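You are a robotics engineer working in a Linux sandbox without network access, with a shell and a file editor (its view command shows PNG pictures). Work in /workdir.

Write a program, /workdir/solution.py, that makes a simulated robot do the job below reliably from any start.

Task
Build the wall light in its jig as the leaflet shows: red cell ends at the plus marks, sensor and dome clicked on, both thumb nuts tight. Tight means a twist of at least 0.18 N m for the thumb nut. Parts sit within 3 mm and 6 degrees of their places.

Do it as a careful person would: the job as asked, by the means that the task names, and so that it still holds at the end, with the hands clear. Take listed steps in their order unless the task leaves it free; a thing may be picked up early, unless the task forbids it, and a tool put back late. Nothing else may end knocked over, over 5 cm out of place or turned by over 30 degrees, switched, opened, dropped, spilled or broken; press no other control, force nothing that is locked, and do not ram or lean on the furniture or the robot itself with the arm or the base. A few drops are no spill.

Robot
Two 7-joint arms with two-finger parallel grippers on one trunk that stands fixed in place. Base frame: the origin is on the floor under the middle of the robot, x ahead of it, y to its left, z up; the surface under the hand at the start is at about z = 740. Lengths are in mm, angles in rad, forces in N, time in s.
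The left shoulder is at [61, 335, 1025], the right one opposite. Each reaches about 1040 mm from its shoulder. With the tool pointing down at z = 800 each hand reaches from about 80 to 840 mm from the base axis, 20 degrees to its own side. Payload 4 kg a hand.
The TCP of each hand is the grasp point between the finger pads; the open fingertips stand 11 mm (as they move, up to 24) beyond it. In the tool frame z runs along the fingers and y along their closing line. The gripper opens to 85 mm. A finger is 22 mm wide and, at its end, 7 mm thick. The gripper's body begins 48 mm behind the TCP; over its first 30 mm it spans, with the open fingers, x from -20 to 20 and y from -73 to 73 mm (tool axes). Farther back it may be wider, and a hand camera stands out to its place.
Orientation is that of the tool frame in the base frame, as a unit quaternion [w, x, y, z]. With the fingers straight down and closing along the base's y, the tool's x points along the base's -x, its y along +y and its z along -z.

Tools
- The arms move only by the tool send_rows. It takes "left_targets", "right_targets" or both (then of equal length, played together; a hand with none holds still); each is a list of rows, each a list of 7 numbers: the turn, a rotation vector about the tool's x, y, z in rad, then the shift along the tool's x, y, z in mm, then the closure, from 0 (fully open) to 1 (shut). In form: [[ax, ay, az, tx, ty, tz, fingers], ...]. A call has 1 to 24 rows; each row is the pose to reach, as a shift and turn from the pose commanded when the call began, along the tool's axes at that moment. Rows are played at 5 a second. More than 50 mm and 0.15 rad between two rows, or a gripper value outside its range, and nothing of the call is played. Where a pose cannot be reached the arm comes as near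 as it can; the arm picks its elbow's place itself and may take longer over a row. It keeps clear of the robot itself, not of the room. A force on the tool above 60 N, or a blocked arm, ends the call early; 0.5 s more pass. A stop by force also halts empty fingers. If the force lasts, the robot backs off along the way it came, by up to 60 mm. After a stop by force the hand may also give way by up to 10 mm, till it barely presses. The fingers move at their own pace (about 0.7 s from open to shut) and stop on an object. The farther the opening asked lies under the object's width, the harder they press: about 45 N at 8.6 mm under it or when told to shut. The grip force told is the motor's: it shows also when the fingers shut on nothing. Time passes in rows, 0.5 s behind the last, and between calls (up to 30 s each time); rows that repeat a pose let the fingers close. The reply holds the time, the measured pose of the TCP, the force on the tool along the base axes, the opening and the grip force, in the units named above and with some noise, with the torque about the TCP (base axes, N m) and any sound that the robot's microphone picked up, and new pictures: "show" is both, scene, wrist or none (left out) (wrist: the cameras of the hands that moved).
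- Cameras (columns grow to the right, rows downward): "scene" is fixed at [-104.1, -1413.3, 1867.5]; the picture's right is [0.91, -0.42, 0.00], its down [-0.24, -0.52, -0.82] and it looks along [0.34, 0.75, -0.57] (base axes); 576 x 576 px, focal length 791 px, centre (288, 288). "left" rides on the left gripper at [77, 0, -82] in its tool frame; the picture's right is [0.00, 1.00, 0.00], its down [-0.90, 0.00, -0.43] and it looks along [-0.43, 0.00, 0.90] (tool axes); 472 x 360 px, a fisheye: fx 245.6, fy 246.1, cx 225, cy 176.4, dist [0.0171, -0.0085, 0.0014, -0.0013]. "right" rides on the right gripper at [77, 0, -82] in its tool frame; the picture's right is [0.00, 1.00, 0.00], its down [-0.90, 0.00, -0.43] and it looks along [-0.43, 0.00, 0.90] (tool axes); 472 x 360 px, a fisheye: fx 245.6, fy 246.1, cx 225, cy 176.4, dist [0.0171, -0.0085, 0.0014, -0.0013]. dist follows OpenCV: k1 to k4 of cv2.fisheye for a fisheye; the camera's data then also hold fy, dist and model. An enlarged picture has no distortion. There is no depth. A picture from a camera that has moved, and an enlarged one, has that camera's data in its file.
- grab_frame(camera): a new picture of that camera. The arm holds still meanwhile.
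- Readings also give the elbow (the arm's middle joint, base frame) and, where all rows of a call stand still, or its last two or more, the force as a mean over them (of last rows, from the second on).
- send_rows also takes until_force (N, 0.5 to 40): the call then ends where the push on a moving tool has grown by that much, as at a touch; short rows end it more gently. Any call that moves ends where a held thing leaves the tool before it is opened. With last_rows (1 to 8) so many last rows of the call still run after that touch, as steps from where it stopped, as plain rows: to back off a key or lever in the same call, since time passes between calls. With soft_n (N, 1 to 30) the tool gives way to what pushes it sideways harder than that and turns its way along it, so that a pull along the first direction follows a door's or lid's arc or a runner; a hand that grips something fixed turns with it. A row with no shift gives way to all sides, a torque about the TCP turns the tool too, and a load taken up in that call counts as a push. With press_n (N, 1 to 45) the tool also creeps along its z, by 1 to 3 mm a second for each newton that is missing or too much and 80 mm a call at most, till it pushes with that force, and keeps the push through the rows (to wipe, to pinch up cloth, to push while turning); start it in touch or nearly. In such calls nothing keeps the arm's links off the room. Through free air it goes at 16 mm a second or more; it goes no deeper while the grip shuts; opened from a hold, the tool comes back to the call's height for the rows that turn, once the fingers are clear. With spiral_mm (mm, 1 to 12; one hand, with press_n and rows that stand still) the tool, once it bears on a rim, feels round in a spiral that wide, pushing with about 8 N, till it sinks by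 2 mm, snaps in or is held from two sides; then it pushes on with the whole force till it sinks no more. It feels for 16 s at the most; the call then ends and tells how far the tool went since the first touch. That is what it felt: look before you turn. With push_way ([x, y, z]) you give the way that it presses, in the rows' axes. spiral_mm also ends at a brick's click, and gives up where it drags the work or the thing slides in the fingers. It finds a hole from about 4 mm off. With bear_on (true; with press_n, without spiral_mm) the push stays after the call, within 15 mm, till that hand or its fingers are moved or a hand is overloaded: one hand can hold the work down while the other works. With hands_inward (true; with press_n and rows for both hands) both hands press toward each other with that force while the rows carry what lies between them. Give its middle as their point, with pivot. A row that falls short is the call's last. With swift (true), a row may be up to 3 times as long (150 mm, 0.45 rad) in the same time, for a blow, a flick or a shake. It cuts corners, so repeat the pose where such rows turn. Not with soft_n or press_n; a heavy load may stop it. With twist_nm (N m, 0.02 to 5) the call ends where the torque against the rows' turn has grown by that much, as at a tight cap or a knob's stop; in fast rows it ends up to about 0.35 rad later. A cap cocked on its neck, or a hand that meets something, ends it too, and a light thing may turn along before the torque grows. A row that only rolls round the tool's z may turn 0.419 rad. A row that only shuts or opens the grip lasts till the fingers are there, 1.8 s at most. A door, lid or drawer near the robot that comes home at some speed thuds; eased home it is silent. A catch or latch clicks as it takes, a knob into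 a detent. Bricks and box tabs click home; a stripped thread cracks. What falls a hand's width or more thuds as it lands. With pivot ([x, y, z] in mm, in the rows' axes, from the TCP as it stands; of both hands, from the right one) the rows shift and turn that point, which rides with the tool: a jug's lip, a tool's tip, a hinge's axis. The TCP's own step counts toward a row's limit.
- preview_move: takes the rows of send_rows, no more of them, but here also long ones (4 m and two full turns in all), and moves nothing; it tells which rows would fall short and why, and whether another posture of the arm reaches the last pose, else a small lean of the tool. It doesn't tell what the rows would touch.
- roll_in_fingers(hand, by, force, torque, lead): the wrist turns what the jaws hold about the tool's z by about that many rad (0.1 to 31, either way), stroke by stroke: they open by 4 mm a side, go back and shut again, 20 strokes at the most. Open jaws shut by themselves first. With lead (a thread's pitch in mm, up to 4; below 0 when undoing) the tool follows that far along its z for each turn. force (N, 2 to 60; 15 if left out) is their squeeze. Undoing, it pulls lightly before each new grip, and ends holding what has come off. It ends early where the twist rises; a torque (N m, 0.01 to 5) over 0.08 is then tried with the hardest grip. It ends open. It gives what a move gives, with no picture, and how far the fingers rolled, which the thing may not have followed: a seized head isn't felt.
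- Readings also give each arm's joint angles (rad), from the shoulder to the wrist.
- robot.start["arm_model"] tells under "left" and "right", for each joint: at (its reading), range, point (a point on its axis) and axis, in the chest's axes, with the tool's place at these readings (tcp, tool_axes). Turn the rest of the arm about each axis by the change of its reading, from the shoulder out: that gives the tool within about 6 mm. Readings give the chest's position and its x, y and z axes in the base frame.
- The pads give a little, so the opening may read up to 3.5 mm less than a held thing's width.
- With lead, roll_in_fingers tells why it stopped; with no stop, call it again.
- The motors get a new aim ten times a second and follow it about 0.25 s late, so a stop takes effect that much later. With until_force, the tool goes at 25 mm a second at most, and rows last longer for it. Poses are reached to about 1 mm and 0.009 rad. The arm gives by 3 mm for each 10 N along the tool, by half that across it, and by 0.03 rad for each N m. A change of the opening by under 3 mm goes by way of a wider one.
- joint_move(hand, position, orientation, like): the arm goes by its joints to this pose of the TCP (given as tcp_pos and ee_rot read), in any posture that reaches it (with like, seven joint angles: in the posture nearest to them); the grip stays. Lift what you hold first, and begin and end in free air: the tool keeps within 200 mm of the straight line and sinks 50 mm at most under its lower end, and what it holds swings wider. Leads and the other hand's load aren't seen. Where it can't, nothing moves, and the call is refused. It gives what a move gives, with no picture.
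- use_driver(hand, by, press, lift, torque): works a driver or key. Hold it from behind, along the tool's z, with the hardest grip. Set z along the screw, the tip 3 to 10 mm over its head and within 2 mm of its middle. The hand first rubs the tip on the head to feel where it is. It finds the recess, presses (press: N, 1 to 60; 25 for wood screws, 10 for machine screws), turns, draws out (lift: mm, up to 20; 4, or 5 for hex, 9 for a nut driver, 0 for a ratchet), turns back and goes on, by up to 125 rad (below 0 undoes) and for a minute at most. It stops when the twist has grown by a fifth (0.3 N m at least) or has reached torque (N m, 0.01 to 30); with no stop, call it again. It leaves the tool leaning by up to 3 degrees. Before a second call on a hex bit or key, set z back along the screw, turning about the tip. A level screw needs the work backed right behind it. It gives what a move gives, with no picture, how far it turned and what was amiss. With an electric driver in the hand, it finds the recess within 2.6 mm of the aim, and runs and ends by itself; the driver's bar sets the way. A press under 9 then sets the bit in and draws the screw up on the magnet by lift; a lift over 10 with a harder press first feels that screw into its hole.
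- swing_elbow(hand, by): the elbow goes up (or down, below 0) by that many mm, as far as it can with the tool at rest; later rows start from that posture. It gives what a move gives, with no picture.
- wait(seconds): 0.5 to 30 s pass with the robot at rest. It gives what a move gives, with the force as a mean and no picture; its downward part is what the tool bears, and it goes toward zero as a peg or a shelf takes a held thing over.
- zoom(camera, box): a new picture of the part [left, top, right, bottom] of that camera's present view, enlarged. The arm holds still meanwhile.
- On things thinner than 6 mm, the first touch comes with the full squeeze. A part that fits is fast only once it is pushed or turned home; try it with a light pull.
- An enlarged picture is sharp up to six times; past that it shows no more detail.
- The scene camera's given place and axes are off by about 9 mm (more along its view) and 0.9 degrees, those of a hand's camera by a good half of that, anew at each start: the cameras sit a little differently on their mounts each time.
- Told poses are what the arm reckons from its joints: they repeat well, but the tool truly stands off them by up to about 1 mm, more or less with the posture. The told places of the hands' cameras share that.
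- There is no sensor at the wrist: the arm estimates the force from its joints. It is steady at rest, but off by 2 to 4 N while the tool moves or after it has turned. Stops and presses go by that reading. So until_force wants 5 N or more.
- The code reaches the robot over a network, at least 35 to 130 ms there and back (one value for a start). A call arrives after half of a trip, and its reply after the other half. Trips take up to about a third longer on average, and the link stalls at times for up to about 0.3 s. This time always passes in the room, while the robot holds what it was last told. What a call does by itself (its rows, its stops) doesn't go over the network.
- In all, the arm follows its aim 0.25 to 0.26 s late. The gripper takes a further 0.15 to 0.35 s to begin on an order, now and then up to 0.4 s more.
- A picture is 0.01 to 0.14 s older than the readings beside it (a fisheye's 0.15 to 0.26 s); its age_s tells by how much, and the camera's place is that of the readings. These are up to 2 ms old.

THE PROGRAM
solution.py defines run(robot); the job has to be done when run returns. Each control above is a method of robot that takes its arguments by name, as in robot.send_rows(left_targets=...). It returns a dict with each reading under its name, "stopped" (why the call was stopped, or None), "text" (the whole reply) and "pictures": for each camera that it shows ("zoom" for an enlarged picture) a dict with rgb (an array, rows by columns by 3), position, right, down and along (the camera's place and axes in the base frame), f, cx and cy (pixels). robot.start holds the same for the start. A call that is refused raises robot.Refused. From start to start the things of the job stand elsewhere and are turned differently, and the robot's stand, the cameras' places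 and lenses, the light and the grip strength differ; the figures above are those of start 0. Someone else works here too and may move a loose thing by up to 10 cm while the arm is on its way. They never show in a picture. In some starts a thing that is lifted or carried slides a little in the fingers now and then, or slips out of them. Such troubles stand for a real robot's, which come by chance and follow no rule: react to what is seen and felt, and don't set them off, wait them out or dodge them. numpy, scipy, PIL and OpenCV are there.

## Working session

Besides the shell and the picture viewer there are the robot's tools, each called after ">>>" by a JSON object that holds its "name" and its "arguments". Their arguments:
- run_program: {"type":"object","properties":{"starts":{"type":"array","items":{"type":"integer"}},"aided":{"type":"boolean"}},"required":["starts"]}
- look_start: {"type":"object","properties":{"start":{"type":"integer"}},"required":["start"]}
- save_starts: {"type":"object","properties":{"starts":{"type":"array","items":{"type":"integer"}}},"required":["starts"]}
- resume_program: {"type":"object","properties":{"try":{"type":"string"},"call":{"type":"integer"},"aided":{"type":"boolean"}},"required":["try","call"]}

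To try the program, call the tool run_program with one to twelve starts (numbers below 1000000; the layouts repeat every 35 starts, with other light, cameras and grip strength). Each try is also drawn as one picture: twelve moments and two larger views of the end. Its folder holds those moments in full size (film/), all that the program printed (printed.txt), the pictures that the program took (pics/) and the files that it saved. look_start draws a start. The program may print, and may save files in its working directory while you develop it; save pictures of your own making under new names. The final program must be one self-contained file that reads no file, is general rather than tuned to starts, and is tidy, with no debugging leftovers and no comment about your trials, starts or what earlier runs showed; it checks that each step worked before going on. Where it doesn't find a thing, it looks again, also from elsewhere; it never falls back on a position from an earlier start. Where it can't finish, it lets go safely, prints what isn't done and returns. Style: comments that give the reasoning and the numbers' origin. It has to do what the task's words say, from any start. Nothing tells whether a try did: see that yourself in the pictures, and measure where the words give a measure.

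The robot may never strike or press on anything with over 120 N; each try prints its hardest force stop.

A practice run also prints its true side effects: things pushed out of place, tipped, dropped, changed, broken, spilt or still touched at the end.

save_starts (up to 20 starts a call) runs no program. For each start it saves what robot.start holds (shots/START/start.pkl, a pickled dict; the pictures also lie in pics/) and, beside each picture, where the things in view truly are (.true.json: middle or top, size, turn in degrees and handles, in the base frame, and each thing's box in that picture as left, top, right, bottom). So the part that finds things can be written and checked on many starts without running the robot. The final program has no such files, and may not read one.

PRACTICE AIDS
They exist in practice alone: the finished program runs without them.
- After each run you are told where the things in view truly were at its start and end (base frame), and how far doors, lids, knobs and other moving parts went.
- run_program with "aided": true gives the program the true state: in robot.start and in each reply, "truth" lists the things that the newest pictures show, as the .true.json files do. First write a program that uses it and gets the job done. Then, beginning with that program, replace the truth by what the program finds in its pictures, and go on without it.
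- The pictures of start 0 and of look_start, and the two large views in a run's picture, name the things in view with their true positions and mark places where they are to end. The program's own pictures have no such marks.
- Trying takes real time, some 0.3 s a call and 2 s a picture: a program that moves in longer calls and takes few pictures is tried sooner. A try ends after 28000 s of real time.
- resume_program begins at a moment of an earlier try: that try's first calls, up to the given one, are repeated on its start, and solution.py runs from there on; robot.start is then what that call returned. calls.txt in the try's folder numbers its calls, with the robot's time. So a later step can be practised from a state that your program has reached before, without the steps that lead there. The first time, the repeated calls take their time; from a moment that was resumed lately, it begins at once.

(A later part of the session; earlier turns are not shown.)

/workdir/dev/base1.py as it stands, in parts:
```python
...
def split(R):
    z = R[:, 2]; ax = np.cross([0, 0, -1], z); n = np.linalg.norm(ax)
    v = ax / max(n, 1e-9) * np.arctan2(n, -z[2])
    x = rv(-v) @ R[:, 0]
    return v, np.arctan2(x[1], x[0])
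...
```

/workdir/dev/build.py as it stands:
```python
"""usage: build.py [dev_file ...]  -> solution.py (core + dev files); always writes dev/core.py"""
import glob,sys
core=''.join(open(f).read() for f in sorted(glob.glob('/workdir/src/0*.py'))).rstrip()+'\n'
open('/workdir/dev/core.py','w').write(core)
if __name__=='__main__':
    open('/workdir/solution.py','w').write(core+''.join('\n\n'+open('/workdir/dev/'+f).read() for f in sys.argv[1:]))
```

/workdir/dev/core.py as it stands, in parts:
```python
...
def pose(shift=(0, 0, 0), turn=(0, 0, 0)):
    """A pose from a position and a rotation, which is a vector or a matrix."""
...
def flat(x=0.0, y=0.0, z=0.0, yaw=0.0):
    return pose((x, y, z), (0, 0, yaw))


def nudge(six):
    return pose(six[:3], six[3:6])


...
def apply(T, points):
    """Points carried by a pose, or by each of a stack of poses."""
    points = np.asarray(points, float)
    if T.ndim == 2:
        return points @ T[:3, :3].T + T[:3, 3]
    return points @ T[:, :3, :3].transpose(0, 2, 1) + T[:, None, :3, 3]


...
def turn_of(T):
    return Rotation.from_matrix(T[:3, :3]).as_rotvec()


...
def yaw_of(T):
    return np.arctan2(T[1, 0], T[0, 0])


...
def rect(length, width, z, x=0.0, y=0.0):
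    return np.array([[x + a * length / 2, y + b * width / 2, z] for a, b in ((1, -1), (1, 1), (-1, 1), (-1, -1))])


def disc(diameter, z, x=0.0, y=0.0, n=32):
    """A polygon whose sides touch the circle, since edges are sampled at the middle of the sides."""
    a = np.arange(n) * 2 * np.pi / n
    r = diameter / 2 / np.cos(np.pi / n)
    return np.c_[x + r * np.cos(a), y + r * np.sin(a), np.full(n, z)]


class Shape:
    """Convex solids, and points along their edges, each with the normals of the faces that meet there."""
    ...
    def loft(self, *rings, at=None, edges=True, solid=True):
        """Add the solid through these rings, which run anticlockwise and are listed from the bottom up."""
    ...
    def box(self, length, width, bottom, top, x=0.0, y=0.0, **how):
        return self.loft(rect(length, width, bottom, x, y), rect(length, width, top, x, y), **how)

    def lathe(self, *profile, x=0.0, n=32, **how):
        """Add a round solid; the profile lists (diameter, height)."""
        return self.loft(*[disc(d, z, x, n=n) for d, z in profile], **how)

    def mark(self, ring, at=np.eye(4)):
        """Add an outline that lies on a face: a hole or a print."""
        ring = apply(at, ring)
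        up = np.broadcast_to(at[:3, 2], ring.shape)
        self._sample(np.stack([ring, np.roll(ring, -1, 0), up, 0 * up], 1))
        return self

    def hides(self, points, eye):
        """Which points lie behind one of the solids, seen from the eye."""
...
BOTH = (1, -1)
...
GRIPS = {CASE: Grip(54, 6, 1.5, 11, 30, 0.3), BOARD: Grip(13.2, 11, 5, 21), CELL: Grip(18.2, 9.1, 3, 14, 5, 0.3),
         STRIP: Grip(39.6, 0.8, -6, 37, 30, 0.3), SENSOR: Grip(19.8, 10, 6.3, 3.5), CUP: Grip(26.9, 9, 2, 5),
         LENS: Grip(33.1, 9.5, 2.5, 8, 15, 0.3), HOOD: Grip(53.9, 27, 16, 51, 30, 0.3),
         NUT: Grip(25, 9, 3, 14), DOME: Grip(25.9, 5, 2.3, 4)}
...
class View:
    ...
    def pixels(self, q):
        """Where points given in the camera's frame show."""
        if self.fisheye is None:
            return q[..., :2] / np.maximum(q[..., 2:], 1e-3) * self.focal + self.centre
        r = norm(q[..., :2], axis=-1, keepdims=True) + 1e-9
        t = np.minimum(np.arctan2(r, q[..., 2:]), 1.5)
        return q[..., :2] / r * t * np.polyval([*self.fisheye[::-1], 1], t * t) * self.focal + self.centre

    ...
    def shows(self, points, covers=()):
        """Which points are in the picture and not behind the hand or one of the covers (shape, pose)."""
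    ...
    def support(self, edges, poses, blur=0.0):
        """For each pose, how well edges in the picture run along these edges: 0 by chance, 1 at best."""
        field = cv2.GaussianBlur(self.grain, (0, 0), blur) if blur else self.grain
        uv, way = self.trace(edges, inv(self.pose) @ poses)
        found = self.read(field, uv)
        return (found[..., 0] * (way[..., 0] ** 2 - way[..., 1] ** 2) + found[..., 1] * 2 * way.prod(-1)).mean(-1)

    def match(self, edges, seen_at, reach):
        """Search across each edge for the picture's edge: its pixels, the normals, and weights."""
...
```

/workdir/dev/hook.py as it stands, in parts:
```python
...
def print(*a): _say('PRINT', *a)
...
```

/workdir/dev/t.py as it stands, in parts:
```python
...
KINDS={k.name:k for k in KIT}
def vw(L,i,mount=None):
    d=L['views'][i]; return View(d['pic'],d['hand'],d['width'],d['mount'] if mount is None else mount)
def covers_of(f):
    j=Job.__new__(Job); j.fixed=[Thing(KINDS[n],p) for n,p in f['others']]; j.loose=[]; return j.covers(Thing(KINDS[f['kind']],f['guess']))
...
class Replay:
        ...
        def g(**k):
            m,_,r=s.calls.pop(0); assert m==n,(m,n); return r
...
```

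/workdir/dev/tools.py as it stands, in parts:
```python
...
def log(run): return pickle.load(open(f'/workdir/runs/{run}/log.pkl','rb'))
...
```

View /workdir/tmp/m.png

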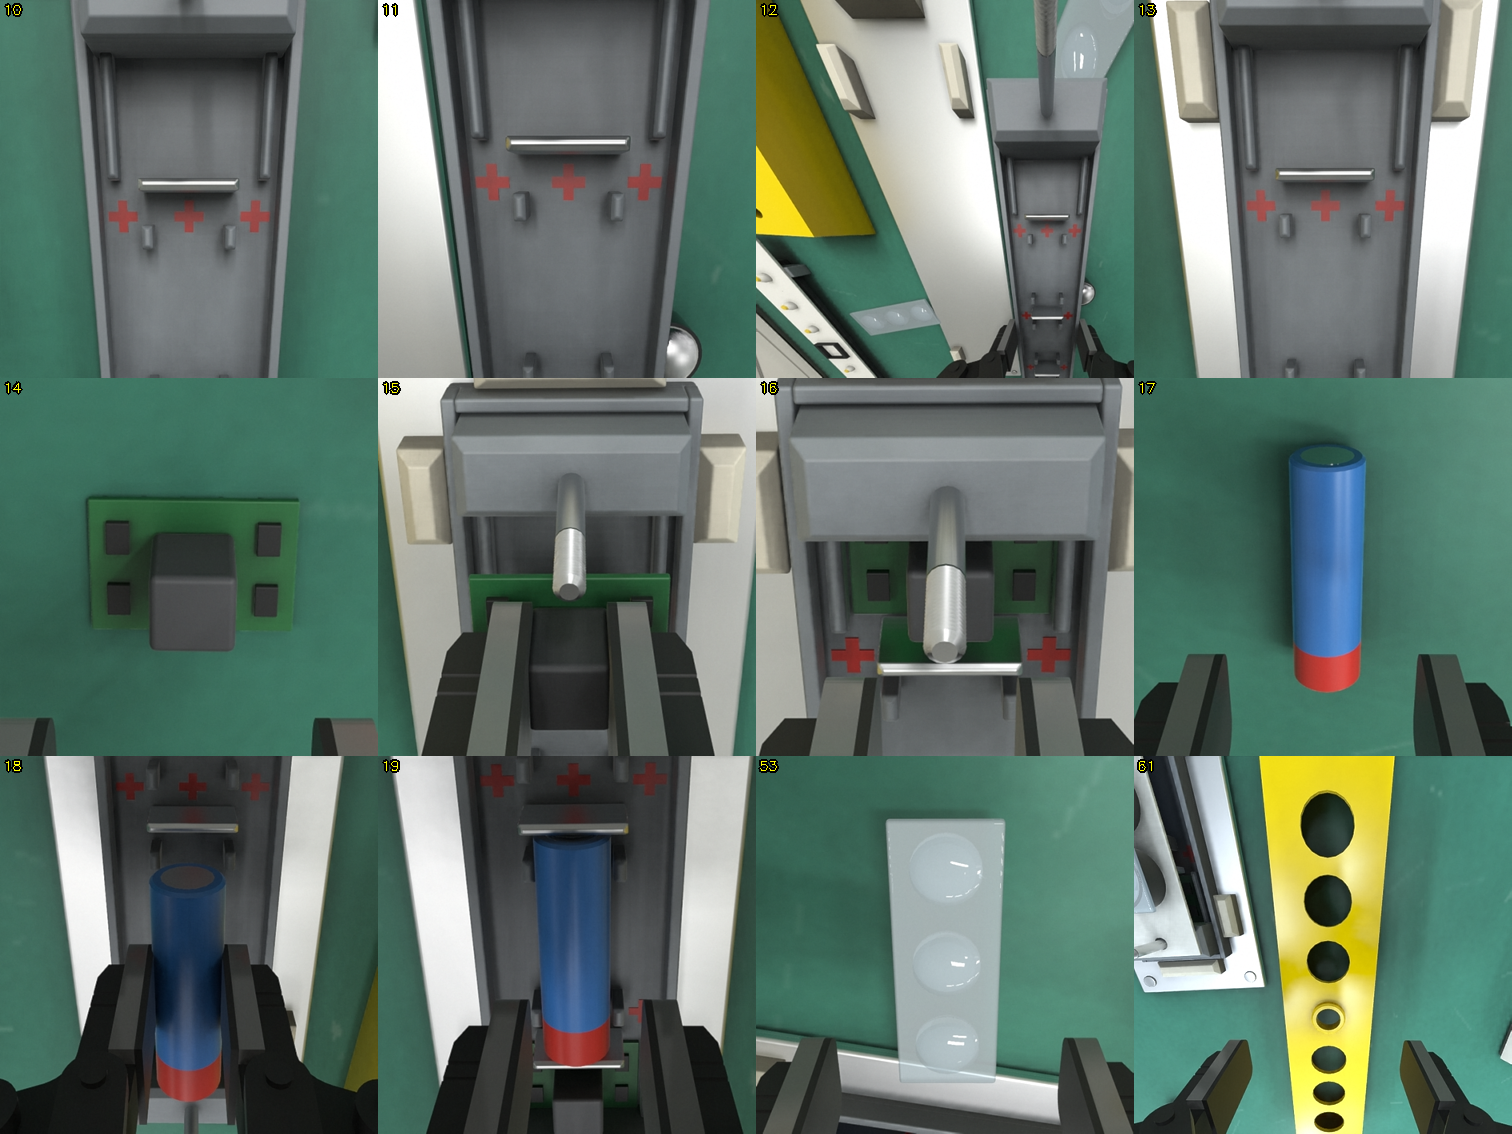

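```bash
cd /workdir/dev; cat > dim2.py <<'E'
from t import *
import os
VAL={}; SIG={}; INIT={}; USED=[]
def P(n,v,s=0.8):
    if n not in VAL: VAL[n]=INIT[n]=v; SIG[n]=s
    USED.append(n); return VAL[n]
def jig():
    L,W,z=P('jL',329),P('jW',88),P('jz',-0.9)
    shape = Shape(1.5).box(L,W, -6, z, edges=False).mark(rect(L,W,z)); t=P('jt',10.26); c=P('jc',5.74)
    for a in BOTH:
        for length, width, x, y in [(t, P('jew',39.7), P('jex',145.55) * a, 0)] + [(P('jsl',23.8), t, P('jsx',114.9) * a, P('jsy',32.67) * b) for b in BOTH]:
            shape.loft(rect(length, width, 0, x, y), rect(length, width, P('jh1',7.9), x, y), rect(length - c, width - c, P('jh2',10.8), x, y))
        for b in BOTH: shape.mark(disc(P('jbd',8.4), P('jbz',0.6), P('jbx',155.7) * a, P('jby',35.85) * b, 16))
    return shape
def case():
    f=P('cf',4,.3); W=P('cW',53.8,.1); t=P('ct',2.9); h=P('ch',11.8,.3)
    shape = Shape().box(279, 53, 0.5, f, edges=False)
    for a in BOTH:
        shape.box(279.8, t, 0.2, h, y=(W-t)/2 * a).box(t, W-2*t, 0.2, h, (279.8-t)/2 * a).box(P('crl',24), P('crw',2), f, P('crh',8), P('crx',104.75), P('cry',19.5) * a)
    for a in BOTH:
        x=a*P('cpx',127); l,w,c=P('cpl',17.6),P('cpw',46.2),P('cpc',5); top=P('cph',25,.2)
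        shape.loft(rect(l,w,f, x), rect(l,w,P('cph1',22.1), x), rect(l-c,w-c,top, x))
        d=P('csd',4.9); shape.lathe((d, top), (d, P('csh0',47,2)), x=a*P('stud',127), n=16).lathe((d,VAL['csh0']),(d, P('csh1',60.3)), (P('csd2',3), P('csh',61.5,.2)), x=a*P('stud',127), n=16)
    pitch=P('cbp',69); mid=P('cbx',-13.5)
    for k in (-1.5,-.5,.5,1.5): shape.box(P('cdt',2.7), P('cdw',24.9), f, P('cdh',17.6), mid+k*pitch)
    u,v=P('cxl',4.05),P('cxw',1.25); arm = np.array([[u, -v, f+.1], [u, v, f+.1], [v, v, f+.1]])
    plus = np.concatenate([apply(flat(yaw=k * np.pi / 2), arm) for k in range(4)])
    for x in (mid-pitch,mid,mid+pitch):
        for a, b in itertools.product(BOTH, BOTH): shape.box(P('cgl',5.8), P('cgw',2.7), f, P('cgh',10.5), x + P('cgx',22) * a, P('cgy',11.1) * b)
        for y in (-1, 0, 1): shape.mark(plus, flat(x + P('cxx',27), y*P('cxy',18.4)))
    return shape
def board():
    t=P('bt',1.5,.3); c=P('bc',13.4)
    shape = Shape(0.7).box(P('bL',25.8), P('bW',35.8), 0.1, t).box(c,c, t, P('bh',17.7))
    for a, b in itertools.product(BOTH, BOTH): shape.box(P('bcl',5.8), P('bcw',3.9), t, P('bch',2.7), P('bcx',6) * a, P('bcy',12.9) * b)
    return shape
def cell():
    lying = pose((0, 0, 9), (0, np.pi / 2, 0)); d=P('ed',18,.1); d2=P('ed2',18.2,.3); m=P('em',20.3)
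    return (Shape().lathe((P('ed0',16.5),P('e0',-32.5,.2)),(d, P('e1',-31.7)), (d, m), at=lying).lathe((d2, m), (d2, P('e2',31.7)),(P('ed3',16.8),P('e3',32.5,.2)), at=lying).mark(disc(P('enub',6), P('enubz',32.8), n=16), lying))
def strip():
    t=P('st',1.55,.2); shape = Shape().box(P('sL',268.8,.2), P('sW',39.9,.1), 0.05, t); o,w,h=P('sfo',24.5),P('sfw',1.9),P('sfh',4.9)
    for a in BOTH: shape.mark(disc(P('shd',6), t, a*P('stud',127), n=16)).box(o,w,t,h, y=(o-w)/2 * a).box(w,o,t,h,(o-w)/2 * a)
    for x in leds(): shape.lathe((P('sld',9), t), (P('sld',9), P('slh1',3.6)), (P('sld2',5.3), P('slh',6.2)), x=x, n=24)
    return shape
def leds(): return [a*(P('ledx',65)+k*P('ledp',31)) for a in BOTH for k in (-1,0,1)]
def hood():
    h=P('hh',37,.3); top=P('htop',41,.2)
    shape = Shape().box(P('hL',280,.1), P('hW',54,.05), 0, h).lathe((P('hcd',20.7), h), (P('hcd',20.7), P('hch',40)), (P('hcd2',18.7), top)).mark(disc(P('hcd3',14.6), top))
    for a in BOTH: shape.mark(disc(P('hsd',6.2), h, a*P('stud',127), n=16))
    for x in leds(): shape.mark(disc(P('hld',23.8), h, x))
    return shape
def sensor(): w=P('nw',19.7); h=P('nh',13.8); return Shape(0.7).box(w,w,P('n0',.2,.3),h).lathe((P('nd',8.1), h), (P('nd',8.1), P('nh2',17.9)))
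def cup(): h=P('uh',16,.2); return Shape().lathe((P('ud0',27), 0), (P('ud',27,.1), h)).mark(disc(P('ui',24.3), h))
def lens(): return Shape().box(P('lL',91.8,.3), P('lW',33,.3), P('l0',8,.3), P('l1',11,.3))
def nut():
    h=P('th',14.6,.3); return Shape(0.7).lathe((25, 4.8), (25, 12.7), (23.6, h),edges=False).lathe((13.5, 0), (13.5, 4.8)).mark(disc(P('thd',5.6), h)).mark(disc(P('td',23.8), h))
def dome(): return Shape(0.7).lathe((P('od',25.6), 0), (P('od',25.6), P('o1',8.8)), (22, P('o2',14.6)), (16, P('o3',16.9)), (8, P('o4',18.8,.3)))
B={'jig':jig,'back case':case,'driver board':board,'cell':cell,'lamp strip':strip,'hood':hood,'sensor':sensor,'reflector cup':cup,'lens':lens,'thumb nut':nut,'dome':dome}
Z={'jig':(746,),'back case':(740,746),'driver board':(740,750),'cell':(740,744,750),'lamp strip':(752,771),'hood':(740,758),'sensor':(740,),'reflector cup':(740,772.6),'lens':(740,780.6),'thumb nut':(740,795),'dome':(740,795)}
names={}
for k,f in B.items(): USED.clear(); f(); names[k]=list(dict.fromkeys(USED))
ALL=list(VAL); ix={n:i for i,n in enumerate(ALL)}
RUNS=[a.split(':') for a in sys.argv[1:]]
recs=[]; arms={}
for run,lim in RUNS:
    L=log(run)
    for f in L['fits'][:int(lim)]:
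        if f['match']<0.7: continue
        d=L['views'][f['view']]; key=(run.split('_')[1],d['side']); arms.setdefault(key,len(arms))
        z=f['at'][2,3]; zs=np.array(Z[f['kind']]); z0=zs[np.argmin(abs(zs-z+(2 if f['kind']=='cell' else 0)))]
        held=f['kind']!='jig' and abs(d['width']-GRIPS[KINDS[f['kind']]].width)<2 and norm(f['at'][:3,3]-d['hand'][:3,3])<55 or abs(z0-z)>5
        base=f['guess'].copy() if held else flat(*f['at'][:2,3],z0,yaw_of(f['at']))
        sig=[5,5,3,.008,.015,.05] if held else [5,5,.4,.003,.003,.05]
        if f['kind']=='cell' and z0==744: sig[2]=2; sig[4]=.05
        o=inv(base)@f['at']; recs.append(dict(v=vw(L,f['view']),mount=d['mount'],kind=f['kind'],base=base,sig=np.array(sig),x=np.r_[o[:3,3],turn_of(o)],arm=arms[key],cov=covers_of(f),held=held,id=(run,f['view'])))
N=len(ALL); M=N+6+6*len(arms); g=np.zeros(M)
sg=np.r_[[SIG[n] for n in ALL],[2,2,2,.005,.005,.005],np.tile([.6,.6,.6,.003,.003,.003],len(arms))]
for it,reach in enumerate((6,5,4,3,3,2,2,2)):
    sh={k:f() for k,f in B.items()}; D={}
    for k,f in B.items():
        D[k]=[]
        for n in names[k]:
            for h in (1e-4,-1e-4):
                VAL[n]+=h; e=f().edges[:,0]; VAL[n]-=h
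                if len(e)==len(sh[k].edges): break
            D[k].append((e-sh[k].edges[:,0])/h)
    H=np.diag(1/sg**2); b=g/sg**2; keep=[]; rms=[]
    for r in recs:
        v=r['v']; s=sh[r['kind']]; ia=N+6+6*r['arm']; m=g[N:N+6]+g[ia:ia+6]
        v.pose=v.hand@r['mount']@nudge(m); at=r['base']@nudge(r['x']); eye=apply(inv(at),v.pose[:3,3])
        p,_,f1,f2=s.edges.transpose(1,0,2); a1,a2=((eye-p)*f1).sum(1)>0,((eye-p)*f2).sum(1)>0
        id=np.flatnonzero((a1!=a2)|(a1&((f1*f2).sum(1)<.82))); id=id[~s.hides(p[id],eye)]; id=id[v.shows(apply(at,p[id]),r['cov'])]
        e=s.edges[id,:2]; uv,ac,tr=v.match(e,inv(v.pose)@at,reach)
        def miss(x=r['x'],m=m,dp=0): return ((v.pixels(apply(inv(v.hand@r['mount']@nudge(m))@r['base']@nudge(x),e[:,0]+dp))-uv)*ac).sum(1)
        m0=miss(); I=np.eye(6)*1e-5
        Jx=np.array([miss(x=r['x']+d)-m0 for d in I]).T/1e-5; Jm=np.array([miss(m=m+d)-m0 for d in I]).T/1e-5
        Jd=np.array([miss(dp=d[id]*1e-4)-m0 for d in D[r['kind']]]).T/1e-4
        w=.1*tr/(1+(m0/(reach/2.5))**2); J=np.c_[Jd,Jm,Jm]; cols=[ix[n] for n in names[r['kind']]]+list(range(N,N+6))+list(range(ia,ia+6))
        A=Jx.T@(Jx*w[:,None])+np.diag(1/r['sig']**2); C=Jx.T@(J*w[:,None]); bx=Jx.T@(w*m0)+r['x']/r['sig']**2; Ai=inv(A)
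        H[np.ix_(cols,cols)]+=J.T@(J*w[:,None])-C.T@Ai@C; b[cols]+=J.T@(w*m0)-C.T@Ai@bx; keep.append((Ai,C,bx,cols)); rms.append(np.median(abs(m0))); r['sup']=v.support(e,at[None])[0]
    dg=-np.linalg.solve(H,b); g+=dg
    for n in ALL: VAL[n]=INIT[n]+g[ix[n]]
    for r,(Ai,C,bx,cols) in zip(recs,keep): r['x']=r['x']-Ai@(bx+C@dg[cols])
    print(it,np.mean(rms).round(3),flush=True)
sd=np.sqrt(np.diag(inv(H)))
for k in B:
    print(k,' '.join(f'{n}={VAL[n]:.2f}'+('?' if sd[ix[n]]>.25 else '') for n in names[k]))
    for held in (0,1):
        X=np.array([[r['x'][2],r['x'][3]*1e3,r['x'][4]*1e3,r['sup']] for r in recs if r['kind']==k and r['held']==held])
        if len(X): print('    held' if held else '    rest',len(X),X.mean(0).round(2),X.std(0).round(2))
print('global',g[N:N+6]*[1,1,1,1e3,1e3,1e3])
for k,i in arms.items(): print(k,(g[N+6+6*i:N+12+6*i]*[1,1,1,1e3,1e3,1e3]).round(2))
E
time python dim2.py 011_start14:63 011_start11:63 011_start6:99 014_start11:99 016_start11:3
```

```text
0 0.674
1 0.378
2 0.344
3 0.33
4 0.32
5 0.313
6 0.306
7 0.301
jig jL=328.97? jW=88.72? jz=-0.59? jt=10.29 jc=5.55? jew=39.68? jex=145.48? jsl=23.73 jsx=114.76? jsy=32.70 jh1=7.83 jh2=10.74 jbd=8.41? jbz=0.30? jbx=155.51? jby=35.88?
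    rest 3 [-0.01  0.32 -0.2   0.74] [0.08 0.48 0.79 0.01]
back case cf=3.59 cW=53.79 ct=2.77 ch=11.38 crl=24.76 crw=2.03 crh=9.68? crx=104.88 cry=19.56 cpx=127.26 cpl=17.73 cpw=46.44 cpc=4.64 cph=25.12 cph1=22.10 csd=5.01 csh0=46.54 stud=126.87 csh1=60.11 csd2=2.97 csh=61.29 cbp=68.88 cbx=-13.53 cdt=2.68 cdw=24.87 cdh=17.55 cxl=4.07 cxw=1.27 cgl=5.77 cgw=2.77 cgh=12.92 cgx=22.01 cgy=11.10 cxx=26.96 cxy=18.52
    rest 22 [-0.02 -0.07  0.45  0.52] [0.11 0.24 1.03 0.06]
    held 3 [-0.73  0.39  4.43  0.59] [0.1  0.25 0.69 0.04]
driver board bt=1.62 bc=13.67 bL=25.45 bW=35.88 bh=17.96 bcl=5.92 bcw=3.98 bch=3.01 bcx=5.97 bcy=12.95
    rest 7 [ 0.01  0.22 -0.09  0.53] [0.1  0.44 0.35 0.06]
    held 3 [-1.07 -2.66  2.67  0.52] [1.7  4.72 2.13 0.01]
cell ed=18.36 ed2=18.38 em=20.35 ed0=16.26? e0=-32.41 e1=-31.92 e2=31.60 ed3=16.66 e3=32.40 enub=6.36 enubz=33.24
    rest 18 [-0.    0.   -0.85  0.69] [0.27 0.01 3.65 0.06]
    held 9 [-1.28  0.06  0.41  0.65] [ 1.39  0.16 21.54  0.05]
lamp strip st=1.62 sL=268.82 sW=39.96 sfo=24.60 sfw=1.84 sfh=4.81 shd=6.06 stud=126.87 ledx=64.93 ledp=30.95 sld=9.06 slh1=2.90? sld2=5.18 slh=6.15
    rest 25 [ 0.02 -0.01 -0.02  0.61] [0.11 0.08 0.28 0.07]
    held 3 [ 0.34 -0.09  2.35  0.65] [0.16 0.3  1.04 0.04]
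hood hh=37.06 htop=40.93 hL=279.98 hW=54.00 hcd=20.74 hch=39.84 hcd2=18.62 hcd3=14.46 hsd=6.18? stud=126.87 ledx=64.93 ledp=30.95 hld=23.72
    rest 7 [-0.08  0.01  0.23  0.7 ] [0.15 0.11 0.54 0.04]
    held 3 [ 0.05  1.35 -1.94  0.75] [0.03 0.71 1.4  0.01]
sensor nw=19.93 nh=13.98? n0=0.22? nd=8.62 nh2=17.63?
    rest 3 [-0.02 -0.06 -0.1   0.75] [0.07 0.06 0.25 0.02]
    held 6 [  0.5   -0.23 -17.38   0.66] [0.88 0.96 3.45 0.01]
reflector cup uh=16.12 ud0=26.71 ud=26.88 ui=24.32
    rest 29 [-0.01  0.    0.02  0.76] [0.12 0.15 0.39 0.03]
    held 12 [0.53 1.36 1.39 0.74] [0.62 3.54 3.83 0.04]
lens lL=91.89 lW=32.75 l0=8.60 l1=10.41
    rest 8 [-0.01 -0.01  0.04  0.73] [0.09 0.01 0.26 0.1 ]
    held 4 [ 1.47 -0.46  0.9   0.7 ] [0.43 1.4  2.32 0.05]
thumb nut th=14.60? thd=5.59 td=24.04
    rest 5 [ 0.   -0.03  0.07  0.65] [0.05 0.04 0.08 0.07]
    held 2 [-0.32 -1.56 -1.65  0.7 ] [0.92 1.41 1.64 0.12]
dome od=25.93 o1=9.33? o2=15.21 o3=16.90? o4=18.80?
    rest 2 [ 0.08  0.04 -0.1   0.61] [0.19 0.08 0.16 0.  ]
    held 1 [0.17 0.5  1.07 0.51] [0. 0. 0. 0.]
global [ 0.118  0.113 -0.644  0.665 -0.713  0.84 ]
('start14', 'left') [ 0.07  0.08 -0.45 -0.46 -1.58 -1.07]
('start14', 'right') [-0.03 -0.05  0.27  0.08  0.49  1.02]
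('start11', 'left') [ 0.07  0.17 -0.11  3.34 -0.8  -0.59]
('start11', 'right') [-0.04  0.08  0.13  1.4   0.46  0.45]
('start6', 'left') [-0.05 -0.26  0.03 -3.08  0.79  0.08]
('start6', 'right') [-0.   -0.02  0.07 -1.03  0.39  0.41]
real	0m17.552s
user	0m24.764s
sys	0m1.347s
```

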